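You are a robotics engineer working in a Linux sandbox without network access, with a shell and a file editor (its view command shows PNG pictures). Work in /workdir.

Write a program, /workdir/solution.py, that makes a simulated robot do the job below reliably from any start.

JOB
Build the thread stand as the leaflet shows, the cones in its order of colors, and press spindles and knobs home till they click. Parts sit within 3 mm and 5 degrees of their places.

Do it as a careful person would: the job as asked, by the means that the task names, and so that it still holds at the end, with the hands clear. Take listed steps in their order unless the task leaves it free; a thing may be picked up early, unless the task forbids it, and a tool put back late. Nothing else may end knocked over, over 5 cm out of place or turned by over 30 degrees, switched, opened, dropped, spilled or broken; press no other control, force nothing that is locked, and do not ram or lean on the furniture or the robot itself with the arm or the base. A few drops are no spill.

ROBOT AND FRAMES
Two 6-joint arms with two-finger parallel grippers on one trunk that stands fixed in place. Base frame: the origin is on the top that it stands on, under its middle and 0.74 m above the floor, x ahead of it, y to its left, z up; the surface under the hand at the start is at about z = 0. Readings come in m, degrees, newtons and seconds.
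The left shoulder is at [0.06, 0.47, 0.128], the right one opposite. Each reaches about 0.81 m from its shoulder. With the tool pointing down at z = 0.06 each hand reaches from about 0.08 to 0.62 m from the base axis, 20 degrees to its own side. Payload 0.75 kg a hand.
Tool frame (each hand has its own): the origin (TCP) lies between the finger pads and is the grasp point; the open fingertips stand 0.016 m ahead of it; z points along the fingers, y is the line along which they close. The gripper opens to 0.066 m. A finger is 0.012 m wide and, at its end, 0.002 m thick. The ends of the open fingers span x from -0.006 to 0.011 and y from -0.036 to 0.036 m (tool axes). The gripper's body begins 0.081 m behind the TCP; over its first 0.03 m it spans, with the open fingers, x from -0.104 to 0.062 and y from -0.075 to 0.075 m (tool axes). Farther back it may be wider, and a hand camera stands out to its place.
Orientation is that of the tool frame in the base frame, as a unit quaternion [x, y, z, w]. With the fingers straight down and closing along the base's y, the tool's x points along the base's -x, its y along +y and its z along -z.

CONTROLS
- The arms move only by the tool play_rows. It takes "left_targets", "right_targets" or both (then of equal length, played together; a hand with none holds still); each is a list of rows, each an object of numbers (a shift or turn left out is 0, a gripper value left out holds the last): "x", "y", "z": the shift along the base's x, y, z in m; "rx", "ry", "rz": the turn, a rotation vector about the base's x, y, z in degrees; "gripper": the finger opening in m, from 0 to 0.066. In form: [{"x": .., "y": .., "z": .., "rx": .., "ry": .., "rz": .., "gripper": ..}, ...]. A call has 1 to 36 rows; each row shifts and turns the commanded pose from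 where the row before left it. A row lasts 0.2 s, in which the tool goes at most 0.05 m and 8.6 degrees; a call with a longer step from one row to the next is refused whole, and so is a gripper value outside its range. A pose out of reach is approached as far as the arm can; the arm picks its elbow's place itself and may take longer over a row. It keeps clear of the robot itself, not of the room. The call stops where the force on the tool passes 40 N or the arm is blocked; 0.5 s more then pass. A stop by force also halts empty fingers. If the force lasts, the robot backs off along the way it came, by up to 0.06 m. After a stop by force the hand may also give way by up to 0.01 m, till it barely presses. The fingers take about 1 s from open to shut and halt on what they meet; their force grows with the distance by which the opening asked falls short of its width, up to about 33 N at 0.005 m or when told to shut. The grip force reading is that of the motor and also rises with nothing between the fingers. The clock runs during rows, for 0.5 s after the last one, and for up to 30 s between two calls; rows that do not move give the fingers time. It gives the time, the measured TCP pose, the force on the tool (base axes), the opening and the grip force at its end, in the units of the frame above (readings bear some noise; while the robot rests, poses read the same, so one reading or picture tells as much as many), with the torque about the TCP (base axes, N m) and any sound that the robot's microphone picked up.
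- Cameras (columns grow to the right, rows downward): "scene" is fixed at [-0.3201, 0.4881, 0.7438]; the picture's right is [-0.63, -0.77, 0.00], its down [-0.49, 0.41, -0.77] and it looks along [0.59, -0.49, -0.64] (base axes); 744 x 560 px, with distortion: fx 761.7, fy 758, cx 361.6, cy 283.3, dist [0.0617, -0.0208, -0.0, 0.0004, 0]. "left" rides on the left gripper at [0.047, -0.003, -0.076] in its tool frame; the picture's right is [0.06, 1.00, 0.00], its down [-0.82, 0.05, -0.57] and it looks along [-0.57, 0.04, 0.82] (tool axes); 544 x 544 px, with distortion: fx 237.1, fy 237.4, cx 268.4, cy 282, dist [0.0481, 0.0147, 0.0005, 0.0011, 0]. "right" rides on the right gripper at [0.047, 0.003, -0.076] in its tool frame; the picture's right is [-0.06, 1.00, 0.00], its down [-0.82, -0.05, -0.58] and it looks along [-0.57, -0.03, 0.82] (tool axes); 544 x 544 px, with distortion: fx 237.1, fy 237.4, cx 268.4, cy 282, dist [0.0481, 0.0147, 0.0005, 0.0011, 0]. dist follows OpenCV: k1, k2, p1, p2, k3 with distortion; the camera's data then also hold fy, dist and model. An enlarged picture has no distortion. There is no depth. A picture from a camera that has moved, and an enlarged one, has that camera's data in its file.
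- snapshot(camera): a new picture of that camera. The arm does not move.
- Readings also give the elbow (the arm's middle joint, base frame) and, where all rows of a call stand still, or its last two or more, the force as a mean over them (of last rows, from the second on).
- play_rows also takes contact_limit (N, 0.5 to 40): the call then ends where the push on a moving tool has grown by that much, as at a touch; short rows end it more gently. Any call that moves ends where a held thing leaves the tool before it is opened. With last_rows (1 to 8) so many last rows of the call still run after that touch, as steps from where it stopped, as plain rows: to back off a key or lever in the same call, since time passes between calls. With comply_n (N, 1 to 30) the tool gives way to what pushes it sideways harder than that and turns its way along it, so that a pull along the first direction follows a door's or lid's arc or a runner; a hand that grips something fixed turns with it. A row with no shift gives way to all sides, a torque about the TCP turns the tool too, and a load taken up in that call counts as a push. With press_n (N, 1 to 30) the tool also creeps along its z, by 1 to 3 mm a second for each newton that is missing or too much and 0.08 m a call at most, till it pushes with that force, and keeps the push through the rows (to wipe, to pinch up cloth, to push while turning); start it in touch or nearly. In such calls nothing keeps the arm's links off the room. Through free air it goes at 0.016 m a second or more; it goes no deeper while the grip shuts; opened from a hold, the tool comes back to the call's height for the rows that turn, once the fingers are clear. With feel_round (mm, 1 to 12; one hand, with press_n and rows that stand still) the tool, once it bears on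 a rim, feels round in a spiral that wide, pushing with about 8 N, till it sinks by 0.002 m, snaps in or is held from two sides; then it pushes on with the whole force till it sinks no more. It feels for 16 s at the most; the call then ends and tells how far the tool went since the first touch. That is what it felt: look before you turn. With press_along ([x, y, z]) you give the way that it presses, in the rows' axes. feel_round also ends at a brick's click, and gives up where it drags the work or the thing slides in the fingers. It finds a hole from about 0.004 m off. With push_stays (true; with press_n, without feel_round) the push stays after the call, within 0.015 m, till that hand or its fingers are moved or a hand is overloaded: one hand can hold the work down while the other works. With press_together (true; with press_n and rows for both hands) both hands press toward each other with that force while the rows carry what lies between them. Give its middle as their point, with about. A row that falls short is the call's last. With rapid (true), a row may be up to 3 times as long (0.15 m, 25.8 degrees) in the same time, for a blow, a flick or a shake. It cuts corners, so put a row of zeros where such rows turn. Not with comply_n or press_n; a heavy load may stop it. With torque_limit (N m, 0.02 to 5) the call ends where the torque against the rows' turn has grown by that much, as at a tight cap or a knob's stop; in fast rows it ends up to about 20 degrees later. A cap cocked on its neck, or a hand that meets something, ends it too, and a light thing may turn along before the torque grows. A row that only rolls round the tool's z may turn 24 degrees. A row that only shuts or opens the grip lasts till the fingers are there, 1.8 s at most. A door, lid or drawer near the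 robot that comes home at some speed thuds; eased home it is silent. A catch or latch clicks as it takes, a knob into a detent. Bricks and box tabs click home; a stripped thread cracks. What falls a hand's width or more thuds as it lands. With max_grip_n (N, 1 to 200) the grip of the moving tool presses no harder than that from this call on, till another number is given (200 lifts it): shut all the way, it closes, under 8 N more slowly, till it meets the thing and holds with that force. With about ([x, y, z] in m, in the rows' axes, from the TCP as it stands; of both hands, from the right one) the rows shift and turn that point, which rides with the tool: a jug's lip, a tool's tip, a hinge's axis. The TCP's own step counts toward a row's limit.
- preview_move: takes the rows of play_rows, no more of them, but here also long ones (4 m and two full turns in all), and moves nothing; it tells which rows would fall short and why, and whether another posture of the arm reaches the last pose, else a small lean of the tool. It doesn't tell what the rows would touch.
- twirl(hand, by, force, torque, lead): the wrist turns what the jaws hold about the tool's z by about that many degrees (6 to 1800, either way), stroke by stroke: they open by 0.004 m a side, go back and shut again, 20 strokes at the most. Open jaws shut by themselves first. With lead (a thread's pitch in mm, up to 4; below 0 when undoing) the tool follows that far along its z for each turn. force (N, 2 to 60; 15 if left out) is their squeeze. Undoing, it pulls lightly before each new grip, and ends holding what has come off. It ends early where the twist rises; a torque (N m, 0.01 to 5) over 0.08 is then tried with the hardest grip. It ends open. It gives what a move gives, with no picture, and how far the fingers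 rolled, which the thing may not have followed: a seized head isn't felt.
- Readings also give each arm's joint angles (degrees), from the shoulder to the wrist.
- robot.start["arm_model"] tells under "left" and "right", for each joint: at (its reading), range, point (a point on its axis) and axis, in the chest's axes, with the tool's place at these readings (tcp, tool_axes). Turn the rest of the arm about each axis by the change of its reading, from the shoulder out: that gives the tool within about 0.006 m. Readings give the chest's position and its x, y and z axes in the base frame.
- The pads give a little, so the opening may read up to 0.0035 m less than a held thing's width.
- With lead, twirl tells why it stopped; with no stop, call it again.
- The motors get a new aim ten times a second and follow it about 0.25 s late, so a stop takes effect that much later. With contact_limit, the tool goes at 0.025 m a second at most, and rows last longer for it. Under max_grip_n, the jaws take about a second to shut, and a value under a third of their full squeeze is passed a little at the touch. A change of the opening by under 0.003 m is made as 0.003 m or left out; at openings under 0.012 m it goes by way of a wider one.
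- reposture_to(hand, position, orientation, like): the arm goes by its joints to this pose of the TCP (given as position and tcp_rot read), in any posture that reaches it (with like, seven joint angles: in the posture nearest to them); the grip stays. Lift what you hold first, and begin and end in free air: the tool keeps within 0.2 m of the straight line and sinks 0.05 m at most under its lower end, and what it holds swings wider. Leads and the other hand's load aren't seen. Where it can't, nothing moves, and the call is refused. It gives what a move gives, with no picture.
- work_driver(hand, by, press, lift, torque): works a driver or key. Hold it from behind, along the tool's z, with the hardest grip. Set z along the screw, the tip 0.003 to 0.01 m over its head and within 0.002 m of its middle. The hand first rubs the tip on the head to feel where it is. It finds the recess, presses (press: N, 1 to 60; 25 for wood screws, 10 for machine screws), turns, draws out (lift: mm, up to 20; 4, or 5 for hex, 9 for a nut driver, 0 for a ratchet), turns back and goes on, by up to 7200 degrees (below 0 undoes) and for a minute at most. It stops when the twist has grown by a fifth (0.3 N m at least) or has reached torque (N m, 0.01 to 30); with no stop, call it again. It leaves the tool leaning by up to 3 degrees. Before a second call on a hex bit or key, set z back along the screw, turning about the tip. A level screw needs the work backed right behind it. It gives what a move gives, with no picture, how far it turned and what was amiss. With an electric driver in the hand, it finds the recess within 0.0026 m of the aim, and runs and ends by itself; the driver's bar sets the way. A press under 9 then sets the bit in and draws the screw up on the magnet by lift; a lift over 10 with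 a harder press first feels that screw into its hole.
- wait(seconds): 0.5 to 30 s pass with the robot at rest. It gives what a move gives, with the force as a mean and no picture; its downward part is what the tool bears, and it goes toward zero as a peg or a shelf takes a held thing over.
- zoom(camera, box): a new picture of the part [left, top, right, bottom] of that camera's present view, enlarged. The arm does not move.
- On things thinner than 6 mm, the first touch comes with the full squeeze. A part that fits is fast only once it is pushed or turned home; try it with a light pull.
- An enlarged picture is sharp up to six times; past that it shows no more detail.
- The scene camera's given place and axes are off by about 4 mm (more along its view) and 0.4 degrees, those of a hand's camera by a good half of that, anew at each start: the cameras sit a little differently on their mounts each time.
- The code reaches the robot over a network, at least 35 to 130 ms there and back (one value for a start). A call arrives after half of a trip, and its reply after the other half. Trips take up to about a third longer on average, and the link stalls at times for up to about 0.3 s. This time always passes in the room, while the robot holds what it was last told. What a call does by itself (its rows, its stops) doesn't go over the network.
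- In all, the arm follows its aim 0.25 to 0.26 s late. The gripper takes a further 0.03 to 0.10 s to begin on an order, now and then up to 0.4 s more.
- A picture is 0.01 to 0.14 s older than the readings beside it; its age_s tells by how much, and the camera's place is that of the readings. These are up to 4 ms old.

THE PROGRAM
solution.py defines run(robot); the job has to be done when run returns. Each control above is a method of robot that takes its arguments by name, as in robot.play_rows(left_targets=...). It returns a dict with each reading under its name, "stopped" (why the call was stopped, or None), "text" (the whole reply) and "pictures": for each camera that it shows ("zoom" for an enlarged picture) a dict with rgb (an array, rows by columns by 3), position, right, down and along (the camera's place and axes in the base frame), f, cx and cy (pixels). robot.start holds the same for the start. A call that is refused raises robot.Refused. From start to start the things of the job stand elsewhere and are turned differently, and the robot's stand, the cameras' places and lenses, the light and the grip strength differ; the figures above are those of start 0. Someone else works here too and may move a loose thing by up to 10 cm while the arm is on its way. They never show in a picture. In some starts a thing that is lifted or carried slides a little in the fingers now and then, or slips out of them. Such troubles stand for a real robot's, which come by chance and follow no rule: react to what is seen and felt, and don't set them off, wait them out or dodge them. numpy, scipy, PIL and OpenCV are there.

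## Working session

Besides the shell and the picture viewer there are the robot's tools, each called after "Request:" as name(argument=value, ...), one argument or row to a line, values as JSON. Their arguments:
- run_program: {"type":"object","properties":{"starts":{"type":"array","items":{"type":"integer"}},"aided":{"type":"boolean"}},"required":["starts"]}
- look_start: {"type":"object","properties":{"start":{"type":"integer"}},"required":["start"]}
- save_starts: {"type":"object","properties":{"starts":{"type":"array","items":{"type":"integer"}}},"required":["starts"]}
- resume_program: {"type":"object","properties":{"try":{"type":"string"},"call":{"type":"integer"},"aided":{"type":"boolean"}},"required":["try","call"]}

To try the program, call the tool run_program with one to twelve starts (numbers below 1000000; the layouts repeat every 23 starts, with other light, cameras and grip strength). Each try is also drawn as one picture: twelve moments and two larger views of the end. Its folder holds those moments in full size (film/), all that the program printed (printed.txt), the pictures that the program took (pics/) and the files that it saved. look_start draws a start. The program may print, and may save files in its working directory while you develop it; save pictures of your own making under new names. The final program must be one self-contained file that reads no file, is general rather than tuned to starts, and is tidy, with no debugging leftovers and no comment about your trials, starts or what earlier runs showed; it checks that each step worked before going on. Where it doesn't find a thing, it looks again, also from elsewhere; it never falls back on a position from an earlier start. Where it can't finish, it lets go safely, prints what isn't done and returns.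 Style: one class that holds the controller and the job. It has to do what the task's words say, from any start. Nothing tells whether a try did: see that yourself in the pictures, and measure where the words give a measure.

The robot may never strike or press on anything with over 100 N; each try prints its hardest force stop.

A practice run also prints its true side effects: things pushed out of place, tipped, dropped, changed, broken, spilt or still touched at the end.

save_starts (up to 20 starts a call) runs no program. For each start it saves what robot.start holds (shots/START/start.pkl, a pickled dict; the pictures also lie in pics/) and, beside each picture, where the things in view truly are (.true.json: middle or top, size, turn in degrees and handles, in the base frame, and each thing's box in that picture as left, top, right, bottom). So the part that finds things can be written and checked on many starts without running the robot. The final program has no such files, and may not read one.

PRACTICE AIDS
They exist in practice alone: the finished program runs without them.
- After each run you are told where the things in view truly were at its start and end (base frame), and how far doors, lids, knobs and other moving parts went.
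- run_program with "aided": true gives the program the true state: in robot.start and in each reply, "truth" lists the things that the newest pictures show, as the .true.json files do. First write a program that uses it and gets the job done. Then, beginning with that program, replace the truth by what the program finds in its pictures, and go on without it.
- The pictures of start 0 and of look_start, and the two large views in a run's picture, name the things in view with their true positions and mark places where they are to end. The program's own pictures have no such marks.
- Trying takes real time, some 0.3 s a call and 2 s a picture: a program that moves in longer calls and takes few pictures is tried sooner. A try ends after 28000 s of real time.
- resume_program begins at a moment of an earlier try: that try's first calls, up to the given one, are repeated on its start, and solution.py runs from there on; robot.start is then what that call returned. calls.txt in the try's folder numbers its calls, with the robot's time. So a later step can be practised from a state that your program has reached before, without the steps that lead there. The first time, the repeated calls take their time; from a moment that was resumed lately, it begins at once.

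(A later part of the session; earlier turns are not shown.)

```bash
cd /workdir && cat src/00_head.py src/10_math.py src/20_shapes.py
```

```text
"""Builds the thread stand: spindles, felt pads, cones, guide posts, guide bar and knobs."""
from itertools import permutations
from types import SimpleNamespace as Record

import cv2
import numpy as np
from scipy.optimize import least_squares
from scipy.spatial.transform import Rotation

HANDS = ("left", "right")
SIDE = {"left": 1.0, "right": -1.0}
UP = np.array([0.0, 0.0, 1.0])

# The arms: link lengths (m), joint limits and the half width of each joint's friction band (rad).
UPPER_ARM, UPPER_BEND, FOREARM, HAND = 0.30585, 0.19595, 0.3, 0.1997
JOINT_LOW = np.radians([-170, -98, 24, -170, 12, -170])
JOINT_HIGH = np.radians([170, 67, 168, 170, 121, 170])
FRICTION = np.radians([0.32, 0.54, 0.4, 0.17, 0.13, 0.32])
SAG = np.radians([0, 2.05, 1.63, 2.3, 0.8, 0])
STIFFNESS = np.array([43, 265, 227, 10.4, 37, 10.4])
OPEN = 0.066
TIP = np.array([0.002, 0.0, 0.016])
CRUISE = 0.09

# A finger's cross sections, as z, span in x and span in y outward from its pad (tool frame, m).
FINGER = ((0.018, (-0.006, 0.010), (-0.001, 0.004)), (-0.03, (-0.02, 0.0175), (0.002, 0.03)),
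          (-0.05, (-0.03, 0.022), (0.004, 0.03)), (-0.072, (-0.022, 0.022), (0.004, 0.03)))

# The stand's base, in its own axes: x along the holes from "1" to "4", y away from the number strip.
BASE_TOP = 0.021
HOLE_X = np.array([-0.148, -0.093, -0.031, 0.031, 0.093, 0.148])
HOLE_RADIUS = 0.0062
EYELET_X = HOLE_X[1:5]

# The rack that the rods come in, the rest under the bar and the leaflet (m).
RACK_TOP, RACK_FLOOR, REST_TOP = 0.0245, 0.005, 0.012
RACK_HOLES = [(x, y) for y in (-0.0225, 0.0225) for x in (-0.045, 0.0, 0.045)]
LEAFLET_SLOPE = np.radians(60)
DRAWN_CONES = np.array([(-0.025, 0.046, 0), (-0.0055, 0.043, 0), (0.0135, 0.040, 0), (0.033, 0.037, 0)])

# Colours, as spans of hue, saturation and brightness, with the table taken as white.
GAMMA = 2.1
CONE_COLOURS = ("red", "yellow", "green", "blue")
COLOURS = {
    "red": ((-18, 9), (0.5, 1), (0.15, 9)), "yellow": ((38, 62), (0.55, 1), (0.3, 9)),
    "green": ((100, 165), (0.4, 1), (0.12, 9)), "blue": ((205, 248), (0.45, 1), (0.15, 9)),
    "orange": ((10, 29), (0.6, 1), (0.4, 9)), "wood": ((22, 44), (0.22, 0.58), (0.7, 9)),
    "dark": ((-40, 320), (0, 0.3), (0, 0.66)), "pale": ((-40, 320), (0, 0.24), (1.2, 9)),
    "table": ((-40, 320), (0, 0.15), (0.72, 1.2)),
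}

# The turned parts, in mm from the foot up: outline (z, r), bore radius and rims (z, r, 1 if brighter outside).
TURNED = {
    "spindle": Record(outline=((0, 4.5), (2.5, 6), (93.5, 6), (96, 4.5)), bore=-1,
                      rims=((2.5, 6, 0), (93.5, 6, 0), (96, 4.5, 0))),
    "post": Record(outline=((0, 4.5), (2.5, 6), (151, 6), (151.01, 4), (168, 4), (171, 2.4)), bore=-1,
                   rims=((2.5, 6, 0), (151, 6, -1), (171, 2.4, -1))),
    "pad": Record(outline=((0, 24), (9, 24), (10, 23)), bore=6.8,
                  rims=((0, 24, 1), (9, 24, 0), (10, 7.8, 0), (9, 6.8, 0))),
    "cone": Record(outline=((0, 22), (4, 22), (8, 20.7), (58, 17), (63, 10), (70, 10)), bore=6.75,
                   rims=((0, 22, -1), (8, 20.7, 1), (58, 17, 0), (63, 10, -1), (70, 10, 0), (70, 6.75, 1))),
    "knob": Record(outline=((0, 9), (16.8, 9), (20, 6)), bore=-1,
                   rims=((0.3, 9, 0), (16.8, 9, 0), (20, 6, 0))),
}

# Everything on the table, as name, kind and colour.
THINGS = [("base", "base", "pale"), ("leaflet", "leaflet", None), ("rack", "rack", "wood"), ("bar", "bar", "dark"), ("rest", "rest", None),
          *((f"{colour} cone", "cone", colour) for colour in CONE_COLOURS),
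          *((f"{kind} {k + 1}", kind, colour) for kind, colour, n in (("pad", "dark", 4), ("knob", "orange", 2), ("spindle", None, 4), ("post", None, 2))
            for k in range(n))]

# How each kind is held: its width, the opening to come with, how deep in the fingers, at what heights and leans (degrees).
GRIP = {
    "spindle": Record(width=0.012, gape=0.028, depth=0.008, heights=(0.08, 0.065, 0.05), leans=(0, 10, -10, 20, 30, 40, 55)),
    "post": Record(width=0.012, gape=0.028, depth=0.008, heights=(0.135, 0.11, 0.09, 0.075), leans=(0, 10, -10, 20, 30, 38, 46, 55)),
    "pad": Record(width=0.048, gape=0.064, depth=0.004, heights=(0.005,), leans=(0, 10, -10, 20)),
    "cone": Record(width=0.036, gape=0.056, depth=0.008, heights=(0.048,), leans=(0, 10, -10, 20, 30, 55)),
    "knob": Record(width=0.018, gape=0.034, depth=0.008, heights=(0.011,), leans=(0, 10, -10, 20, 30, 50, 140)),
    "bar": Record(width=0.022, gape=0.04, depth=0.006, heights=(0.0045,), leans=(0, 10, 20, 28, 35)),
}

# Where each kind goes: its foot's height over the base's top, how far it slides on or in, and how far short of home a catch stops it.
SEAT = {
    "spindle": Record(z=-0.016, slide=0.016, catch=0.0025), "post": Record(z=-0.016, slide=0.016, catch=0.0),
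    "pad": Record(z=0.0, slide=0.08, catch=0.0), "cone": Record(z=0.01, slide=0.07, catch=0.0),
    "bar": Record(z=0.135, slide=0.02, catch=0.0), "knob": Record(z=0.144, slide=0.011, catch=0.0025),
}

# Places (x, y, lean) from which the hands look over the table, each on its own side.
OUTLOOKS = ((0.08, 0.21, 0), (0.25, 0.08, 0), (0.28, 0.31, 0), (0.43, 0.31, 8), (0.39, 0.1, 12))

def unit(v):
    return v / np.maximum(np.linalg.norm(v, axis=-1, keepdims=True), 1e-12)


def turn_z(a):
    c, s = np.cos(a), np.sin(a)
    return np.array([[c, -s, 0], [s, c, 0], [0, 0, 1.0]])


def turn_y(a):
    c, s = np.cos(a), np.sin(a)
    return np.array([[c, 0, s], [0, 1.0, 0], [-s, 0, c]])


def turn_x(a):
    c, s = np.cos(a), np.sin(a)
    return np.array([[1.0, 0, 0], [0, c, -s], [0, s, c]])


def turn(vector):
    return cv2.Rodrigues(np.asarray(vector, float))[0]


def turn_vector(R):
    return Rotation.from_matrix(R).as_rotvec()


def frame(p=(0, 0, 0), R=np.eye(3)):
    T = np.eye(4)
    T[:3, :3], T[:3, 3] = R, p
    return T


def inverse(T):
    return frame(-T[:3, :3].T @ T[:3, 3], T[:3, :3].T)


def carry(T, points):
    return np.asarray(points) @ T[:3, :3].T + T[:3, 3]


def shifted(T, by):
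    return frame(T[:3, 3] + by, T[:3, :3])


def level_pose(x, z):
    return frame((x[0], x[1], z), turn_z(x[2]))


def yaw_of(T):
    return np.arctan2(T[1, 0], T[0, 0])


def tool_axes(heading, lean=0.0):
    """Fingers down, leaning toward the heading; they close across it, the camera is behind."""
    return turn_z(heading) @ turn_y(np.pi - lean)


def arm_points(shoulder, q):
    """Elbow, wrist and tool frame of an arm with joint angles q."""
    waist = turn_z(q[0])
    elbow = shoulder + UPPER_ARM * (waist @ turn_y(q[1] + UPPER_BEND))[:, 2]
    fore = waist @ turn_y(q[1] + q[2])
    wrist = elbow + FOREARM * fore[:, 2]
    R = fore @ turn_z(q[3]) @ turn_y(q[4]) @ turn_z(q[5])
    return elbow, wrist, frame(wrist + HAND * R[:, 2], R)


def arm_angles(shoulder, T):
    """Joint angles for a tool frame, elbow up; the arm is stretched toward what is out of reach."""
    w = T[:3, 3] - HAND * T[:3, 2] - shoulder
    bend = np.arccos(np.clip((w @ w - UPPER_ARM ** 2 - FOREARM ** 2) / (2 * UPPER_ARM * FOREARM), -1, 1))
    lift = np.arctan2(np.hypot(w[0], w[1]), w[2]) - np.arctan2(FOREARM * np.sin(bend), UPPER_ARM + FOREARM * np.cos(bend))
    waist = np.arctan2(w[1], w[0])
    M = (turn_z(waist) @ turn_y(lift + bend)).T @ T[:3, :3]
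    return np.array([waist, lift - UPPER_BEND, bend + UPPER_BEND, np.arctan2(M[1, 2], M[0, 2]),
                     np.arccos(np.clip(M[2, 2], -1, 1)), np.arctan2(M[2, 1], -M[2, 0])])


def new_view(rgb):
    colours = np.ascontiguousarray(rgb, np.float32)
    grey = colours.mean(2)
    grain = float(np.abs(np.diff(cv2.blur(grey, (1, 3)), axis=1)).clip(0, 4).mean())
    return Record(colours=colours, grey=grey, grain=grain, free=np.pad(np.ones_like(grey[3:-3, 3:-3], np.uint8), 3), hsv=None)


def project(view, points, pose=None):
    """Pixels of points in a view; pose replaces the camera's own."""
    pose = view.pose if pose is None else pose
    c = (np.asarray(points) - pose[:3, 3]) @ pose[:3, :3]
    return view.f * c[..., :2] / np.maximum(c[..., 2:], 1e-3) + view.centre


def rays(view, pixels):
    n = (np.asarray(pixels, float) - view.centre) / view.f
    return unit(np.concatenate([n, np.ones(n.shape[:-1] + (1,))], -1) @ view.pose[:3, :3].T)


def on_level(view, pixels, z):
    """Where the lines of sight through the pixels meet the level z."""
    d, eye = rays(view, pixels), view.pose[:3, 3]
    return eye + d * (z - eye[2]) / np.minimum(d[..., 2:], -1e-3)


def pixel_area(view, pixels, z):
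    """How much of the level z one pixel covers."""
    d = rays(view, pixels)
    return (z - view.pose[2, 3]) ** 2 * (d @ view.pose[:3, 2] / np.maximum(-d[..., 2], 1e-3)) ** 3 / view.f ** 2


def sample(image, pixels, how=cv2.INTER_LINEAR):
    pixels = np.asarray(pixels, np.float32)
    flat = pixels if pixels.ndim == 3 else pixels.reshape(1, -1, 2)
    out = cv2.remap(image, np.clip(flat, -9, 9999), None, how, borderMode=cv2.BORDER_CONSTANT)
    return out.reshape(pixels.shape[:-1] + image.shape[2:])


def joint_torques(shoulder, q, point, force, moment=(0, 0, 0)):
    """What each joint has to give for the hand to push with a force at a point."""
    elbow, wrist, T = arm_points(shoulder, q)
    across, fore = turn_z(q[0])[:, 1], unit(wrist - elbow)
    axes = np.array([UP, across, across, fore, turn(q[3] * fore) @ across, T[:3, 2]])
    return (axes * (np.cross(point - np.array([shoulder, shoulder, elbow, elbow, wrist, wrist]), force) + moment)).sum(1)

def balls_between(a, b, r_a, r_b=None):
    """A row of balls (x, y, z, radius) that fills a rod or a cone."""
    a, b, r_b = np.asarray(a, float), np.asarray(b, float), r_a if r_b is None else r_b
    n = int(np.ceil(np.linalg.norm(b - a) / (0.9 * min(r_a, r_b)))) + 1
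    return np.linspace(np.r_[a, r_a], np.r_[b, r_b], n)


def balls_in_slab(x, y, z, r):
    xs, ys = (np.linspace(lo + r, hi - r, int(np.ceil((hi - lo) / (1.3 * r)))) for lo, hi in (x, y))
    return np.array([[a, b, z, r] for a in xs for b in ys])


def balls_in_ring(radius, z, r, n):
    a = np.arange(n) * 2 * np.pi / n
    return np.c_[radius * np.cos(a), radius * np.sin(a), np.full(n, z), np.full(n, r)]


def carry_balls(T, balls):
    return np.c_[carry(T, balls[:, :3]), balls[:, 3]]


BALLS = {
    "spindle": balls_between((0, 0, 0.005), (0, 0, 0.091), 0.0063),
    "post": balls_between((0, 0, 0.005), (0, 0, 0.166), 0.0063),
    "pad": np.r_[balls_in_ring(0.019, 0.005, 0.0055, 20), balls_in_ring(0.012, 0.005, 0.005, 8)],
    "cone": np.r_[balls_between((0, 0, 0.019), (0, 0, 0.050), 0.020, 0.016), [[0, 0, 0.061, 0.0105]],
                  balls_in_ring(0.017, 0.005, 0.005, 14)],
    "knob": np.array([[0, 0, 0.009, 0.0095], [0, 0, 0.012, 0.0095]]),
    "bar": balls_in_slab((-0.16, 0.16), (-0.011, 0.011), 0.0045, 0.0055),
    "base": balls_in_slab((-0.168, 0.168), (-0.048, 0.036), -0.010, 0.0105),
    "rack": balls_in_slab((-0.067, 0.067), (-0.045, 0.045), 0.0125, 0.0125),
    "rest": np.concatenate([balls_between((x, -0.017, 0.006), (x, 0.017, 0.006), 0.007) for x in (-0.062, 0.062)]),
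    "leaflet": np.r_[balls_in_slab((-0.215, 0.215), (0, 0.06), -0.008, 0.009), balls_in_slab((-0.22, 0.22), (0.04, 0.31), -0.018, 0.02),
                     [(x, y, -1.7 * (0.29 - y), 0.025) for x in (-0.19, 0.19) for y in np.arange(0.16, 0.28, 0.012)]],
}


def hand_boxes(opening):
    """The gripper as boxes (middle, half size) in the tool frame; the last four are its body."""
    w = 500 * opening
    finger = np.array([[-5, 9, w, w + 4, 11, 16], [-7, 10, w, w + 7, 5, 11], [-9, 12, w, w + 11, -1, 5],
                       [-13, 15, w + 1, w + 16, -10, -1], [-19, 20, w + 2, w + 23, -22, -10],
                       [-28, 28, w + 3, w + 29, -50, -22], [-21, 21, w + 5, w + 29, -78, -50]], float)
    body = np.array([[-28, 28, -77, 77, -102, -78], [20, 63, -12, 12, -90, -68],
                     [-113, -28, -26, 26, -138, -96], [-36, 36, -36, 36, -225, -100]], float)
    spans = np.r_[finger, finger[:, [0, 1, 3, 2, 4, 5]] * [1, 1, -1, -1, 1, 1], body].reshape(-1, 3, 2) / 1000
    return spans.mean(2), (spans[:, :, 1] - spans[:, :, 0]) / 2


def undersides(boxes, T):
    """The height of each box's lowest corner."""
    middle, half = boxes
    return carry(T, middle)[:, 2] - half @ np.abs(T[2, :3])


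def gap_to_boxes(boxes, T, balls):
    middle, half = boxes
    local = (balls[:, :3] - T[:3, 3]) @ T[:3, :3]
    near = np.linalg.norm(local - (-0.01, 0, -0.09), axis=1) - balls[:, 3] < 0.19
    if not near.any():
        return 0.05
    out = np.abs(local[near, None] - middle) - half
    gaps = np.linalg.norm(np.maximum(out, 0), axis=2) + np.minimum(out.max(2), 0)
    return float((gaps.min(1) - balls[near, 3]).min())


def gap_to_link(a, b, radius, balls):
    s = np.clip((balls[:, :3] - a) @ (b - a) / ((b - a) @ (b - a)), 0, 1)
    return float((np.linalg.norm(balls[:, :3] - a - s[:, None] * (b - a), axis=1) - balls[:, 3]).min() - radius)


def gap_to_balls(these, balls):
    middle = these[:, :3].mean(0)
    span = (np.linalg.norm(these[:, :3] - middle, axis=1) + these[:, 3]).max()
    near = balls[np.linalg.norm(balls[:, :3] - middle, axis=1) - balls[:, 3] < span + 0.05]
    if not len(near):
        return 0.05
    return float((np.linalg.norm(these[:, None, :3] - near[:, :3], axis=2) - near[:, 3] - these[:, 3:]).min())



def blocked(eye, points, balls):
    """Which points the balls hide from the eye."""
    sight, to_ball, radius = points - eye, balls[:, :3] - eye, balls[:, 3] - 0.0015
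    far = np.linalg.norm(sight, axis=1, keepdims=True)
    along = (sight / far) @ to_ball.T
    inside = radius ** 2 - (to_ball ** 2).sum(1) + along ** 2
    return ((inside > 0) & (along > 0) & (along - np.sqrt(np.abs(inside)) < far)).any(1)
```

```bash
cd /workdir && cat src/30_vision.py src/40_spot.py
```

```text
def edge(points, across, along, sign):
    """Rows of an edge model. sign: 1 if brighter toward across, -1 if darker, 0 if not known."""
    points = np.asarray(points, float)
    return np.c_[points, np.broadcast_to(across, points.shape), np.broadcast_to(along, points.shape), np.full(len(points), sign)]


def line_edge(a, b, n, across, sign=1):
    return edge(np.linspace(a, b, n), across, unit(np.subtract(b, a)), sign)


def ring_edge(middle, radius, n, sign=1):
    a = np.arange(n) * 2 * np.pi / n
    out = np.c_[np.cos(a), np.sin(a), np.zeros(n)]
    return edge(middle + radius * out, out, np.cross(UP, out), sign)


def slab_edge(x, y, z, corner, spacing, sign):
    """The outline of a level rectangle, without its corners; across points outward."""
    nx, ny = (int((hi - lo - 2 * corner) / spacing) + 2 for lo, hi in (x, y))
    return np.concatenate([line_edge((x[0] + corner, y[k], z), (x[1] - corner, y[k], z), nx, (0, 2 * k - 1, 0), sign) for k in (0, 1)]
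                          + [line_edge((x[k], y[0] + corner, z), (x[k], y[1] - corner, z), ny, (2 * k - 1, 0, 0), sign) for k in (0, 1)])


FLAT_EDGES = {
    "base": np.concatenate([slab_edge((-0.168, 0.168), (-0.048, 0.036), 0, 0.01, 0.005, -1),
                            slab_edge((-0.12, 0.12), (-0.045, -0.03), 0.0003, 0.002, 0.005, 1)]
                           + [ring_edge((x, 0, 0), HOLE_RADIUS, 24) for x in HOLE_X]),
    "bar": np.concatenate([slab_edge((-0.16, 0.16), (-0.011, 0.011), 0.009, 0.005, 0.005, 0)]
                          + [ring_edge((x, 0, 0.009), 0.0045, 16, 0) for x in HOLE_X[::5]]
                          + [ring_edge((x, 0, 0.0091), r, 14, sign) for x in EYELET_X for r, sign in ((0.0055, -1), (0.0029, 1))]),
    "rack": slab_edge((-0.067, 0.067), (-0.0443, 0.0443), RACK_TOP, 0.006, 0.004, 0),
    "leaflet": slab_edge((-0.21, 0.21), (0, 0.3), 0, 0.005, 0.008, -1),
}


def model_edges(kind, eye):
    """The edges of a thing that show from the eye, all in the thing's own frame."""
    if kind in FLAT_EDGES:
        return FLAT_EDGES[kind]
    shape = TURNED[kind]
    outline = np.array(shape.outline) / 1000
    edges = [ring_edge((0, 0, z / 1000), r / 1000, 36, sign) for z, r, sign in shape.rims]
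    for (z0, r0), (z1, r1) in zip(outline, outline[1:]):
        if z1 - z0 > 0.007:
            cosine = (r0 + (r1 - r0) * (eye[2] - z0) / (z1 - z0)) / max(np.hypot(eye[0], eye[1]), 1e-6)
            for side in (-1, 1) if abs(cosine) < 0.97 else ():
                out = turn_z(np.arctan2(eye[1], eye[0]) + side * np.arccos(cosine))[:, 0]
                edges.append(line_edge(r0 * out + z0 * UP, r1 * out + z1 * UP, int(np.sqrt(z1 - z0) * 100), out, 0))
    edges = np.concatenate(edges)
    ahead = edges[:, None, :3] + unit(eye - edges[:, :3])[:, None] * np.geomspace(0.001, 0.18, 30)[:, None]
    radius = np.hypot(ahead[..., 0], ahead[..., 1])
    inside = (radius < np.interp(ahead[..., 2], *outline.T, left=0, right=0) - 1e-4) & (radius > shape.bore / 1000 + 1e-4)
    return edges[~inside.any(1)]


def in_sight(view, points, screen=np.zeros((0, 4))):
    """Which points lie in the picture, not hidden by the fingers or by the balls of the screen."""
    eye = view.pose[:3, 3]
    shown = (sample(view.free, project(view, points), cv2.INTER_NEAREST) > 0) & (unit(points - eye) @ view.pose[:3, 2] > 0.2)
    if shown.any():
        shown[shown] = ~blocked(eye, points[shown], screen)
    return shown


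def trace_edges(view, T, edges, reach):
    """Seeks each edge of a model placed at T across its projection, up to reach pixels away."""
    points = carry(T, edges[:, :3])
    at = project(view, points)
    across, along = (project(view, points + 1e-4 * edges[:, k:k + 3] @ T[:3, :3].T) - at for k in (3, 6))
    along = unit(along)
    normal = np.c_[-along[:, 1], along[:, 0]]
    normal *= np.sign((across * normal).sum(1) + 1e-12)[:, None]
    steps = np.arange(-reach - 1.0, reach + 1.01, 0.5)
    spots = at[:, None] + normal[:, None] * steps[:, None]
    colours = np.maximum(sum(sample(view.colours, spots + k * along[:, None], cv2.INTER_CUBIC) for k in (-1, 0, 1)) / 3, 0)

    def slopes(profile):
        rise, sign = profile[:, 2:] - profile[:, :-2], edges[:, 9:]
        return np.where(sign == 0, np.sqrt((rise ** 2).mean(2)), sign * rise.mean(2))

    slope = slopes(colours ** GAMMA)
    row, k = np.arange(len(at)), np.clip(slope.argmax(1), 1, slope.shape[1] - 2)
    a, b, c = slope[row, k - 1], slope[row, k], slope[row, k + 1]
    found = at + normal * (steps[k + 1] + 0.5 * np.clip(0.5 * (a - c) / np.minimum(a - 2 * b + c, -1e-9), -1, 1))[:, None]
    good = (slopes(colours)[row, k] > 3 + 2.5 * view.grain) & (b >= a) & (b >= c) & (sample(view.free, found, cv2.INTER_NEAREST) > 0)
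    return Record(view=view, points=edges[good, :3], pixels=found[good], normal=normal[good], shown=len(edges))


def fit_pose(views, kind, T, spread, reaches, pivot=(0, 0, 0), screen=np.zeros((0, 4))):
    """Fits a thing's pose to the edges in the views, starting from T.

    spread tells how far it may be off: along and about its own axes, turning about the pivot.
    reaches are the search widths (m), and screen holds the balls of other things that may hide it."""
    spread, x = np.asarray(spread, float), np.zeros(6)
    free = np.diag(spread)[spread > 0]

    def pose(x):
        return T @ frame(x[:3] + pivot, turn(x[3:])) @ frame(np.negative(pivot))

    def misses(x):
        P = pose(x)
        return np.concatenate([((project(e.view, carry(P, e.points)) - e.pixels) * e.normal).sum(1) for e in seen])

    for reach in reaches:
        seen, noise, P = [], [], pose(x)
        for view in views:
            eye = view.pose[:3, 3]
            edges = model_edges(kind, carry(inverse(P), eye))
            edges = edges[in_sight(view, carry(P, edges[:, :3]), screen)]
            if len(edges):
                scale = view.f / np.median((carry(P, edges[:, :3]) - eye) @ view.pose[:3, 2])
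                seen.append(trace_edges(view, P, edges, np.clip(reach * scale, 1.5, 60)))
                noise += [max(0.3, reach * scale / 6)] * len(seen[-1].points)
        if len(noise) < 10:
            return Record(pose=T, share=0.0, count=0, shown=sum(e.shown for e in seen), cover=np.diag(spread ** 2))
        noise = np.array(noise)
        for _ in range(3):
            miss = misses(x)
            J = np.stack([(misses(x + 1e-3 * d) - miss) / 1e-3 for d in free], 1)
            step = np.zeros(len(free))
            for _ in range(6):
                weight = 0.25 / (noise ** 2 + (miss + J @ step) ** 2)
                H = J.T @ (J * weight[:, None]) + np.eye(len(free))
                step = -np.linalg.solve(H, J.T @ (weight * miss) + x[spread > 0] / spread[spread > 0])
            x = x + step @ free
            if np.abs(J @ step).max() < 0.5:
                break
    count, shown = int((np.abs(misses(x)) < np.maximum(0.7, 2 * noise)).sum()), sum(e.shown for e in seen)
    return Record(pose=pose(x), share=count / shown, count=count, shown=shown, cover=free.T @ np.linalg.inv(H) @ free)


def dark_spots(view):
    """Pixels of small round dark spots on a light ground."""
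    size = int(0.03 * view.f / max(view.pose[2, 3], 0.1)) | 1
    ground = cv2.morphologyEx(view.grey, cv2.MORPH_CLOSE, cv2.getStructuringElement(cv2.MORPH_RECT, (size, size)))
    mask = (view.grey < 0.68 * ground) & (ground > 0.65 * np.percentile(view.grey, 97)) & (view.free > 0)
    _, _, stats, middles = cv2.connectedComponentsWithStats(mask.astype(np.uint8))
    area = stats[:, 4] * pixel_area(view, middles, BASE_TOP)
    near = np.linalg.norm(on_level(view, middles, BASE_TOP)[:, :2] - (0.2, 0), axis=1) < 0.36
    return middles[(stats[:, 4] > 8) & (stats[:, 4] > 0.5 * stats[:, 2] * stats[:, 3]) & (area > 3e-5) & (area < 3.5e-4) & near]


def spot_base(view, near=None):
    """Finds the empty base by its row of holes, in a view whose pose may be some degrees off."""
    pixels = dark_spots(view)
    spots = on_level(view, pixels, BASE_TOP)
    guesses = []
    for i, j in zip(*np.nonzero(np.abs(np.linalg.norm(spots[:, None] - spots, axis=2) / 0.121 - 1) < 0.25)):
        for k in range(4):
            step = (spots[j] - spots[i]) / (HOLE_X[k + 2] - HOLE_X[k])
            holes = spots[i] + (HOLE_X - HOLE_X[k])[:, None] * step
            T = frame(holes.mean(0), turn_z(np.arctan2(step[1], step[0])))
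            if near is not None and (T[:3, 0] @ near[:3, 0] < 0.95 or np.linalg.norm(T[:3, 3] - near[:3, 3]) > 0.06):
                continue
            gaps = np.linalg.norm(holes[:, None] - spots, axis=2)
            hit = gaps.min(1) < 0.016
            strip, beside = (sample(view.grey, project(view, carry(T, [(x, y, 0) for x in np.linspace(-0.1, 0.1, 15)]))) for y in (-0.0375, 0.018))
            dark = ((strip < 0.6 * beside) & (strip > 0)).mean()
            if hit.sum() >= 4 and dark > 0.3:
                guesses.append((hit.sum() + 2 * dark, T, hit, pixels[gaps.argmin(1)[hit]]))
    best, tried = None, set()
    for _, T, hit, matched in sorted(guesses, key=lambda g: -g[0]):
        key = hit.tobytes() + matched.tobytes()
        if key in tried or len(tried) == 5:
            continue
        tried.add(key)
        holes, eye = np.c_[HOLE_X, np.zeros((6, 2))][hit], view.pose[:3, 3]

        def moved(x):
            swing = frame(eye, turn(x[:3])) @ frame(-eye)
            return swing @ shifted(T, x[3:6]) @ frame(R=turn_z(x[6]))

        x = least_squares(lambda x: np.r_[(project(view, carry(moved(x), holes)) - matched).ravel() / 0.5,
                                         x / (0.04, 0.04, 0.04, 0.1, 0.1, 0.004, 0.1)], np.zeros(7), x_scale=0.01).x
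        fit = fit_pose([view], "base", moved(x), (0.02, 0.02, 0.02, 0.1, 0.1, 0.1), (0.006, 0.004, 0.002, 0.001, 0.0005, 0.0005))
        if fit.share > 0.65 and fit.count > 130 and (best is None or fit.count > best.count):
            best = fit
            if fit.share > 0.8:
                break
    return best



def coloured(view, colour):
    """The mask of a colour in a wide view, with the table taken as white."""
    if view.hsv is None:
        table = np.array([(x, y, 0) for x in np.arange(0.03, 0.48, 0.01) for y in np.arange(-0.42, 0.42, 0.01)])
        table = table[in_sight(view, table)]
        white = np.median(sample(view.colours, project(view, table)) if len(table) > 50 else view.colours[view.free > 0], 0)
        view.hsv = cv2.cvtColor(view.colours / np.maximum(white, 1), cv2.COLOR_RGB2HSV)
        view.hsv[..., 0] = (view.hsv[..., 0] + 40) % 360 - 40
    return cv2.inRange(view.hsv, *np.transpose(COLOURS[colour]).astype(float)) & view.free


def masked(view, balls):
    """The view without the parts of it that the balls cover."""
    free, c = view.free.copy(), carry(inverse(view.pose), balls[:, :3])
    ahead = unit(c)[:, 2] > 0.4
    radii = view.f * (balls[:, 3] + 0.003) * np.linalg.norm(c, axis=1) / np.maximum(c[:, 2], 1e-3) ** 2
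    for pixel, radius in zip(project(view, balls[ahead, :3]), radii[ahead]):
        cv2.circle(free, pixel.astype(int), int(min(radius, 999)) + 1, 0, -1)
    return Record(**{**vars(view), "free": free})


def in_workspace(points):
    return (np.abs(np.asarray(points)[..., :2] - (0.3, 0)) < (0.4, 0.6)).all(-1)


def blobs(view, colour, z, least, most):
    """The middle pixels of the patches of a colour whose area, if they lie at the level z, is within bounds."""
    mask = cv2.morphologyEx(coloured(view, colour), cv2.MORPH_OPEN, np.ones((2, 2)))
    _, _, stats, middles = cv2.connectedComponentsWithStats(mask)
    points, area = on_level(view, middles, z), stats[:, 4] * pixel_area(view, middles, z)
    return middles[1:][((area > least) & (area < most) & (stats[:, 4] > 12) & in_workspace(points))[1:]]


def flat_shapes(views, colour, z, half, angles, least, step=0.003):
    """Level poses at which a rectangle of that half size (a disc, for a single number) has the colour and its surround has not."""
    grid = np.stack(np.broadcast_arrays(np.arange(-0.1, 0.7, step)[:, None], np.arange(-0.6, 0.6, step), z), -1)
    hits, looks = np.zeros((2, *grid.shape[:2]), np.float32)
    for view in views:
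        pixels, sight = project(view, grid), unit(grid - view.pose[:3, 3])
        weight = (sample(view.free, pixels, cv2.INTER_NEAREST) > 0) * (sight @ view.pose[:3, 2] > 0.3) * np.maximum(-sight[..., 2] - 0.4, 0) ** 2
        hits, looks = hits + weight * sample(coloured(view, colour), pixels, cv2.INTER_NEAREST), looks + weight
    seen, hits = np.float32(looks > 0), np.float32(hits / np.maximum(looks, 1e-9))
    reach = int(np.linalg.norm(half) / step) + 6
    x, y = np.mgrid[-reach:reach + 1, -reach:reach + 1] * step
    best, best_angle = np.zeros((2, *seen.shape))
    for a in angles:
        if np.isscalar(half):
            out = np.hypot(x, y) - half
        else:
            out = np.maximum(np.abs(x * np.cos(a) + y * np.sin(a)) - half[0], np.abs(y * np.cos(a) - x * np.sin(a)) - half[1])
        shares = []
        for zone in (out < -0.002, (out > 0.005) & (out < 0.014)):
            hit, looked = (cv2.filter2D(image, -1, np.float32(zone / zone.sum()), borderType=cv2.BORDER_CONSTANT) for image in (hits, seen))
            shares.append(hit / np.maximum(looked, 0.8 if not shares else 0.3))
        score = shares[0] - shares[1]
        best_angle, best = np.where(score > best, a, best_angle), np.maximum(best, score)
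    peaks = np.argwhere((best > least) & (best == cv2.dilate(best, np.ones((15, 15)))))
    return [level_pose((*grid[i, j, :2], best_angle[i, j]), z) for i, j in sorted(peaks, key=lambda p: -best[tuple(p)])[:8]]


def spot_leaflet(view):
    """Finds the leaflet by the row of four cones in its picture of the finished stand."""
    drawn = DRAWN_CONES @ turn_x(LEAFLET_SLOPE).T
    z = drawn[:, 2].mean() + 0.005
    spots = [(colour, on_level(view, pixel, z)) for colour in CONE_COLOURS for pixel in blobs(view, colour, z, 6e-5, 8e-4)]
    rows = []
    for (first, a), (last, b) in permutations(spots, 2):
        if first != last and b[1] < a[1] - 0.04 and np.linalg.norm(b - a) < 0.07:
            row = [min(spots, key=lambda s: np.linalg.norm(s[1] - p)) for p in np.linspace(a, b, 4)]
            if {colour for colour, _ in row} == set(CONE_COLOURS):
                rows.append(row)
    for row in rows:
        points = np.array([on_level(view, project(view, p), height + 0.005) for (_, p), height in zip(row, drawn[:, 2])])
        along, drawn_along = points[3] - points[0], drawn[3] - drawn[0]
        yaw = np.arctan2(along[1], along[0]) - np.arctan2(drawn_along[1], drawn_along[0])
        foot = points.mean(0) - turn_z(yaw) @ drawn.mean(0)
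        T = frame(foot, turn_z(yaw) @ turn_x(LEAFLET_SLOPE))
        fit = fit_pose([view], "leaflet", T, (0.01, 0.005, 0.01, 0.02, 0.08, 0.05), (0.02, 0.012, 0.006, 0.003, 0.002))
        level = abs(fit.pose[2, 3]) < 0.012 and abs(fit.pose[2, 0]) < 0.03
        if level and fit.share > 0.45 and fit.count > 30 and np.linalg.norm(carry(fit.pose, DRAWN_CONES) - points, axis=1).max() < 0.012:
            return Record(pose=fit.pose, order=[colour for colour, _ in row], share=fit.share)
    return None
```

```bash
cd /workdir && cat src/50_class.py
```

```text
class ThreadStand:
    """The controller of both arms and the job."""

    def __init__(self, robot):
        self.robot, self.state = robot, robot.start
        self.lens = {name: picture for name, picture in robot.start["pictures"].items()}
        self.arm = {hand: self.new_arm(hand) for hand in HANDS}
        self.things = {name: Record(kind=kind, colour=colour, on=None, local=None, lost=True, seated=False) for name, kind, colour in THINGS}
        self.order = None
        self.fixtures = {"trunk": np.r_[balls_between((0, 0, 0.03), (0, 0, 0.06), 0.055), balls_between((0, 0, 0.095), (-0.154, 0, 0.563), 0.025)]}
        for hand, arm in self.arm.items():
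            self.rebase(hand)
            foot = arm.shoulder * (1, 1, 0)
            self.fixtures[hand] = np.r_[balls_between(foot + 0.03 * UP, foot + 0.13 * UP, 0.07), carry_balls(frame(foot), balls_in_ring(0.09, 0.005, 0.015, 30))]
        self.clicks = 0
        self.luck, self.unrest = np.random.default_rng(0), 0.0

    # ---- Arms

    def new_arm(self, hand):
        picture = self.lens[hand]
        arm = Record(shoulder=np.add(self.state["arm_model"][hand]["point"][1], self.state["chest position"]).round(3),
                     zero=np.zeros(6), calibration=np.zeros(12))
        arm.told_mount = arm.mount = inverse(self.reading(hand)) @ self.camera_frame(picture)
        return arm

    @staticmethod
    def camera_frame(picture):
        u, _, vt = np.linalg.svd(np.stack([picture["right"], picture["down"], picture["along"]], 1))
        return frame(picture["position"], u @ vt)

    def reading(self, hand):
        return frame(self.state[hand + "_position"], Rotation.from_quat(self.state[hand + "_tcp_rot"]).as_matrix())

    def joints(self, hand):
        """The true joint angles: those read, plus each joint's calibrated zero."""
        arm = self.arm[hand]
        return arm_angles(arm.shoulder, self.reading(hand)) + arm.zero

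    def tool(self, hand, q=None):
        return arm_points(self.arm[hand].shoulder, self.joints(hand) if q is None else q)[2]

    def solve(self, hand, T):
        """Joint angles for a tool frame, or None beyond the arm's reach."""
        q = arm_angles(self.arm[hand].shoulder, T)
        return q if (q > JOINT_LOW).all() and (q < JOINT_HIGH).all() else None

    def play(self, hand, rows, **options):
        try:
            self.state = self.robot.play_rows(**{hand + "_targets": rows}, **options)
        except self.robot.Refused as refusal:
            raise RuntimeError(f"a move was refused ({refusal})")
        self.clicks += any(line.startswith("heard") and ("snap" in line or "click" in line) for line in self.state["text"].splitlines())
        return self.state["stopped"]

    def drive(self, hand, path, rest=0, opening=None, push=None, touching=False, **options):
        """Runs through joint angles, one row each, aiming ahead by each joint's friction and sag.

        push is a (point, force) that the hand is to exert at the end."""
        arm = self.arm[hand]
        start = anchor = self.joints(hand)
        way, rows = np.zeros(6), []
        for q in path:
            moving = np.abs(q - anchor) > np.radians(0.05)
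            way, anchor = np.where(moving, np.sign(q - anchor), way), np.where(moving, q, anchor)
            aim = q + way * FRICTION + self.sag(hand, q)
            if push:
                aim += joint_torques(arm.shoulder, q, *push) / STIFFNESS
            last, arm.command = arm.command, self.tool(hand, aim - arm.zero)
            step = np.r_[arm.command[:3, 3] - last[:3, 3], np.degrees(turn_vector(arm.command[:3, :3] @ last[:3, :3].T))]
            n = int(np.ceil(max(np.linalg.norm(step[:3]) / 0.049, np.linalg.norm(step[3:]) / 8.4, 1e-6)))
            rows += [dict(zip(("x", "y", "z", "rx", "ry", "rz"), map(float, step / n)))] * n
        if opening is not None:
            rows[0] = dict(rows[0], gripper=float(opening))
        rows += [{}] * rest
        stopped = None
        while rows and not stopped:
            stopped, rows = self.play(hand, rows[:36], **options), rows[36:]
        q = self.joints(hand)
        ahead = aim - q - self.sag(hand, q)
        if stopped:
            self.rebase(hand)
        elif not (push or touching):
            stuck = (len(path) < 3) & (way * (q - start) < np.radians(0.04))
            due = np.where(way == 0, np.clip(ahead, -FRICTION, FRICTION), way * (FRICTION - stuck * np.radians(0.12)))
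            gain = np.where(np.abs(due - ahead) > np.radians(0.8), 0.8, arm.doubt)
            arm.command, arm.doubt = self.tool(hand, aim + gain * (due - ahead) - arm.zero), max(0.35, 0.7 * arm.doubt)
        return stopped

    def rebase(self, hand):
        """Takes the commanded pose to be the one that holds the arm where it is."""
        arm, q = self.arm[hand], self.joints(hand)
        arm.command, arm.doubt = self.tool(hand, q + self.sag(hand, q) - arm.zero), 1.0

    def sag(self, hand, q):
        return SAG * joint_torques(self.arm[hand].shoulder, q, self.tool(hand, q)[:3, 3], UP)

    def glide(self, hand, goal, speed=0.05, **options):
        """Moves the tool along a straight line to a frame."""
        T = self.tool(hand)
        shift, swing = goal[:3, 3] - T[:3, 3], turn_vector(goal[:3, :3] @ T[:3, :3].T)
        n = int(np.ceil(max(np.linalg.norm(shift), 0.25 * np.linalg.norm(swing), 1e-6) / (0.2 * speed)))
        path = [arm_angles(self.arm[hand].shoulder, frame(T[:3, 3] + s * shift, turn(s * swing) @ T[:3, :3])) for s in np.arange(1, n + 1) / n]
        return self.drive(hand, path, **options)

    def steer(self, hand, goal, point, **options):
        """One short step that brings a point of the tool to where the goal frame has it, with as few joints as will do."""
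        arm, now = self.arm[hand], self.joints(hand)
        q = arm_angles(arm.shoulder, goal)
        held = np.abs(q - now) < np.radians([0.12, 0.15, 0, 0.3, 0, 0.5])
        q[held] = now[held]
        for _ in range(2):
            T = self.tool(hand, q)
            at = carry(T, point)
            J = np.array([joint_torques(arm.shoulder, q, at, *np.split(row, 2)) for row in np.diag([5, 5, 2, 0.1, 0.1, 0.03])])
            miss = np.r_[(carry(goal, point) - at) * (5, 5, 2), turn_vector(goal[:3, :3] @ T[:3, :3].T) * (0.1, 0.1, 0.03)]
            sideways = turn_z(q[0])[:, 1] @ (carry(goal, point) - at)
            held[3] &= abs(sideways) < 0.0005
            q[~held] += np.linalg.lstsq(J[:, ~held], miss, rcond=None)[0]
        return self.drive(hand, [q], **options)

    def miss(self, hand, goal, point):
        return carry(self.tool(hand), point) - carry(goal, point)

    def settle(self, hand, goal, point=(0, 0, 0), within=0.0006, tries=10):
        """Nudges the tool till a point of it lies where the goal frame has it, judged mainly across the table."""
        for _ in range(tries):
            if np.linalg.norm(self.miss(hand, goal, point) * (1, 1, 0.35)) < within:
                break
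            self.steer(hand, goal, point)

    def grip(self, hand, opening, **options):
        self.play(hand, [{"gripper": float(opening)}], **options)
        return self.state[hand + "_grip_width"]

    # ---- The map of things

    def pose(self, name):
        """The frame of a thing or of a hand. A thing's own is kept relative to what it is on."""
        if name is None or name in HANDS:
            return np.eye(4) if name is None else self.tool(name)
        return self.pose(self.things[name].on) @ self.things[name].local

    def note(self, name, T, on=None):
        thing = self.things[name]
        thing.on, thing.local, thing.lost = on, inverse(self.pose(on)) @ T, False

    def held(self, hand):
        return next((name for name, thing in self.things.items() if thing.on == hand), None)

    def balls(self, names):
        known = [carry_balls(self.pose(name), BALLS[self.things[name].kind]) for name in names if self.things[name].local is not None]
        return np.concatenate(known + [np.zeros((0, 4))])

    def screen(self, *names):
        """The balls of all that may hide these things."""
        return self.balls(name for name, thing in self.things.items() if name not in names and not thing.lost)

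    # ---- Keeping clear

    def obstacles(self, hand, without=()):
        balls = [*self.fixtures.values(), self.balls(name for name, thing in self.things.items() if name not in without and thing.on != hand)]
        other = HANDS[hand == "left"]
        elbow, wrist, T = arm_points(self.arm[other].shoulder, self.joints(other))
        balls += [balls_between(self.arm[other].shoulder, elbow, 0.06), balls_between(elbow, wrist, 0.06),
                  balls_between(wrist, T[:3, 3], 0.06), [[*carry(T, (0, 0, -0.1)), 0.13]]]
        return np.concatenate(balls)

    def gap(self, hand, q, balls, boxes, load=None, floor=0.0):
        """The least distance of the arm, its hand and its load from the balls, and of the hand's body from the floor."""
        shoulder = self.arm[hand].shoulder
        elbow, wrist, T = arm_points(shoulder, q)
        far = balls[np.linalg.norm(balls[:, :3] - shoulder, axis=1) > 0.17]
        gaps = [gap_to_boxes(boxes, T, balls), undersides(boxes, T)[-4:].min() - floor,
                gap_to_link(shoulder, elbow, 0.035, far), gap_to_link(elbow, wrist, 0.032, far)]
        if load is not None:
            gaps.append(gap_to_balls(carry_balls(T, load), balls))
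        return min(gaps)

    def load(self, hand):
        thing = self.things.get(self.held(hand))
        return thing and carry_balls(thing.local, BALLS[thing.kind])

    def width(self, hand):
        return min(self.state[hand + "_grip_width"], OPEN)

    def route(self, hand, goal, opening=None, margin=0.02):
        """Joint angles of a clear way to the goal's joint angles, or None."""
        arm, start = self.arm[hand], self.joints(hand)
        balls, load = self.obstacles(hand), self.load(hand)
        boxes = hand_boxes(max(self.width(hand), opening or 0))

        def lowest(T):
            return min(undersides(boxes, T).min(), 9 if load is None else (carry(T, load[:, :3])[:, 2] - load[:, 3]).min())

        ends = [(self.tool(hand, q)[:3, 3], self.gap(hand, q, balls, boxes, load), lowest(self.tool(hand, q))) for q in (start, goal)]

        def raised(q, z, inward):
            T = self.tool(hand, q)
            T[:2, 3] += inward * unit((arm.shoulder - T[:3, 3])[:2])
            T[2, 3] = max(T[2, 3], z)
            return np.clip(arm_angles(arm.shoulder, T), JOINT_LOW, JOINT_HIGH)

        def clear(a, b):
            for s in np.random.default_rng(0).permutation(np.linspace(0, 1, int(np.abs(b - a) @ (0.6, 0.6, 0.5, 0.25, 0.25, 0.12) / 0.012) + 2)):
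                q = a + s * (b - a)
                T = self.tool(hand, q)
                need = min([margin] + [gap - 0.002 + 0.1 * np.linalg.norm(T[:3, 3] - end) for end, gap, _ in ends])
                height = min([CRUISE] + [z - 0.004 + 0.7 * np.linalg.norm(T[:2, 3] - end[:2]) for end, _, z in ends])
                if lowest(T) < height or self.gap(hand, q, balls, boxes, load) < need:
                    return False
            return True

        if clear(start, goal):
            return [goal]
        low = min(end[2] for end, _, _ in ends)
        for inward in (0.0, 0.06, -0.06, 0.12):
            for z in np.arange(low + 0.04, 0.43, 0.03):
                a, b = raised(start, z, inward), raised(goal, z, inward)
                if clear(a, b) and clear(start, a) and clear(b, goal):
                    return [a, b, goal]
        rng = np.random.default_rng(1)
        trees = ([[start]], [[goal]])
        for n in range(400):
            mine, theirs = trees[n % 2], trees[1 - n % 2]
            branch = mine[rng.integers(len(mine))]
            T = self.tool(hand, branch[-1] + rng.normal(0, (0, 0, 0, 0.1, 0.1, 0.5)))
            q = self.solve(hand, shifted(T, rng.normal((0, 0, 0.03), 0.05)))
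            if q is not None and clear(branch[-1], q):
                mine.append(branch + [q])
                other = min(theirs, key=lambda b: np.abs(b[-1] - q) @ (0.6, 0.6, 0.5, 0.25, 0.25, 0.12))
                if clear(q, other[-1]):
                    way = mine[-1] + other[::-1]
                    return (way[::-1] if n % 2 else way)[1:]
        return None

    def travel(self, hand, goal, opening=None, rest=1):
        """Goes to a tool frame by a clear way."""
        q = self.solve(hand, goal)
        way = None if q is None else self.route(hand, q, opening)
        if way is None:
            raise RuntimeError(f"no clear way for the {hand} hand")
        speed, path, before = 0.026 if self.held(hand) else 0.04, [], self.joints(hand)
        for after in way:
            frames = [self.tool(hand, before + s * (after - before)) for s in np.linspace(0, 1, 5)]
            rows = sum(max(np.linalg.norm(a[:3, 3] - b[:3, 3]) / speed, np.linalg.norm(turn_vector(a[:3, :3] @ b[:3, :3].T)) / 0.125)
                       for a, b in zip(frames, frames[1:]))
            if rows > 0.02:
                n = int(np.ceil(rows)) + 2
                shares = np.cumsum(np.minimum(np.minimum(np.arange(n), np.arange(n)[::-1]) + 1, 3))
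                path += [before + s * (after - before) for s in shares / shares[-1]]
                before = after
        stopped = self.drive(hand, path or [q], rest=rest, opening=opening)
        if stopped or np.linalg.norm(self.tool(hand)[:3, 3] - goal[:3, 3]) > 0.02:
            raise RuntimeError(f"the {hand} hand did not get there ({stopped})")

    def park(self, hand):
        goal = frame((0.26, SIDE[hand] * 0.53, 0.27), tool_axes(SIDE[hand] * 0.2))
        if np.linalg.norm(self.tool(hand)[:3, 3] - goal[:3, 3]) > 0.03:
            self.travel(hand, goal, rest=0)

    # ---- Cameras

    def look(self, camera, points=None, border=0.1):
        """A picture free of distortion, enlarged to the points if any are given."""
        lens = self.lens[camera]
        size = np.array(lens["rgb"].shape[1::-1], float)
        box = np.r_[0, 0, size]
        if points is not None:
            pose = self.camera_frame(lens) if camera == "scene" else self.tool(camera) @ self.arm[camera].mount
            c = carry(inverse(pose), points)
            n = c[:, :2] / np.maximum(c[:, 2:], 0.3 * np.linalg.norm(c, axis=1, keepdims=True))
            r2 = (n ** 2).sum(1, keepdims=True)
            k1, k2 = lens.get("dist", (0, 0))[:2]
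            pixels = np.clip(n * (1 + k1 * r2 + k2 * r2 ** 2) * lens["f"] + (lens["cx"], lens["cy"]), 0, size)
            half = size * np.clip((np.ptp(pixels, axis=0) / size).max() * (1 + 2 * border), 1 / 6, 1) / 2
            middle = np.clip((pixels.min(0) + pixels.max(0)) / 2, half, size - half)
            box = np.clip(np.r_[middle - half, middle + half], 0, np.r_[size, size])
        picture = self.robot.zoom(camera=camera, box=[round(float(b), 1) for b in box])["pictures"]["zoom"]
        return self.make_view(camera, picture)

    def make_view(self, camera, picture):
        view = new_view(picture["rgb"])
        view.camera, view.f, view.centre, view.pose = camera, picture["f"], np.array([picture["cx"], picture["cy"]]), self.camera_frame(picture)
        if camera in HANDS:
            arm = self.arm[camera]
            view.read_joints = arm_angles(arm.shoulder, view.pose @ inverse(arm.told_mount))
            view.tool = self.tool(camera, view.read_joints + arm.zero)
            view.pose = view.tool @ arm.mount
            w = self.width(camera) / 2
            for s in (-1, 1):
                corners = [(x, s * (w + y), z) for z, xs, ys in FINGER for x in xs for y in ys]
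                outline = np.clip(project(view, carry(view.tool, corners)), -3e4, 3e4).astype(np.int32)
                cv2.fillConvexPoly(view.free, cv2.convexHull(outline), 0)
        return view

    # ---- Calibration

    def find_base(self):
        """Notes the base's rough pose, from high above or from the scene camera."""
        for hand, x, y, heading in (("left", 0.22, 0.1, 0.0), ("right", 0.22, -0.1, 0.0), ("left", 0.12, 0.12, -0.3),
                                    ("right", 0.3, -0.13, 0.3), ("left", 0.3, 0.16, -0.3), ("right", 0.12, -0.14, 0.3)):
            self.park(HANDS[hand == "left"])
            self.travel(hand, frame((x, y, 0.29), tool_axes(heading)))
            for camera in (hand, "scene"):
                fit = spot_base(self.look(camera))
                if fit:
                    return self.note("base", level_pose((*fit.pose[:2, 3], yaw_of(fit.pose)), BASE_TOP))
        raise RuntimeError("the base was not found")

    def calibration_frames(self, hand):
        """Tool frames that show the base with the wrist set in many ways."""
        shoulder, side = self.arm[hand].shoulder, SIDE[hand]
        for heading, lean, tip, height, aside in ((0, 0, 0, 0.22, 0.04), (75, 0, 0, 0.22, 0.03), (-60, 0, 0, 0.22, 0.05), (0, 0, 0, 0.3, 0.1),
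                                                  (-30, 25, 0, 0.22, 0.0), (-70, 35, 0, 0.22, -0.04), (-120, 0, 0, 0.22, 0.05), (-60, 10, 25, 0.22, 0.0),
                                                  (-60, 10, -25, 0.22, 0.0), (20, -15, 0, 0.22, 0.03), (-90, 15, 0, 0.27, 0.0), (-10, 30, 0, 0.24, 0.08)):
            R = turn_z(side * np.radians(heading)) @ turn(np.radians([tip, 0, 0])) @ tool_axes(0, np.radians(lean))
            sight = R @ unit(np.array([-0.2, 0, 1.0]))
            target = self.pose("base")[:3, 3] + (0, side * aside, 0)
            T = frame(target + sight * (height - BASE_TOP) / sight[2] + 0.03 * R[:, 0] * (-1, -1, 0), R)
            T[0, 3] = np.clip(T[0, 3], 0.08, 0.36)
            for _ in range(8):
                if self.solve(hand, T) is not None:
                    yield T
                    break
                T = shifted(T, 0.015 * unit((shoulder - T[:3, 3]) * (1, 1, 0)))

    def calibrate(self):
        """Finds each joint's zero and each camera's seat from many views of the base."""
        shots = []
        corners = [(x, y, 0) for x in (-0.18, 0.18) for y in (-0.06, 0.05)]
        for hand in HANDS:
            self.park(HANDS[hand == "left"])
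            for T in self.calibration_frames(hand):
                try:
                    self.travel(hand, T, rest=2)
                except RuntimeError:
                    continue
                view = self.look(hand, carry(self.pose("base"), corners))
                fit = spot_base(view)
                if fit:
                    shots.append(Record(hand=hand, q=view.read_joints, base=inverse(view.pose) @ fit.pose,
                                        root=np.linalg.cholesky(np.linalg.inv(fit.cover + np.diag(np.square([2e-4] * 3 + [8e-4] * 3)))).T))
                    misfits = self.fit_arms(shots)
        if shots:
            shots = [shot for shot, misfit in zip(shots, misfits) if misfit < 15]
        if min(sum(s.hand == hand for s in shots) for hand in HANDS) < 4:
            raise RuntimeError("too few views of the base to calibrate the arms")
        self.fit_arms(shots)

    def fit_arms(self, shots):
        """Fits the zeros, the cameras' seats and the base's pose to the shots; tells how badly each shot fits."""
        spread = np.tile([0.015, 0.008, 0.008, 0.025, 0.025, 0.025, 0.0025, 0.0025, 0.0025, 0.004, 0.004, 0.004], 2)
        first = {hand: 12 * k for k, hand in enumerate(HANDS)}

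        def mount(x, hand):
            return self.arm[hand].told_mount @ frame(x[first[hand] + 6:][:3], turn(x[first[hand] + 9:][:3]))

        def misses(x):
            mounts, base, out = {hand: mount(x, hand) for hand in HANDS}, inverse(level_pose(x[24:], BASE_TOP)), [x[:24] / spread]
            for s in shots:
                D = base @ self.tool(s.hand, s.q + x[first[s.hand]:][:6]) @ mounts[s.hand] @ s.base
                out.append(s.root @ np.r_[D[:3, 3], cv2.Rodrigues(D[:3, :3])[0].ravel()])
            return np.concatenate(out)

        base = self.pose("base")
        x = np.r_[self.arm["left"].calibration, self.arm["right"].calibration, base[:2, 3], yaw_of(base)]
        fit = least_squares(misses, x, x_scale=0.01, loss="soft_l1", f_scale=2.5, max_nfev=25)
        self.note("base", level_pose(fit.x[24:], BASE_TOP))
        for hand, arm in self.arm.items():
            arm.calibration = fit.x[first[hand]:][:12]
            arm.zero, arm.mount = arm.calibration[:6], mount(fit.x, hand)
        return np.abs(fit.fun[24:].reshape(-1, 6)).max(1)
```

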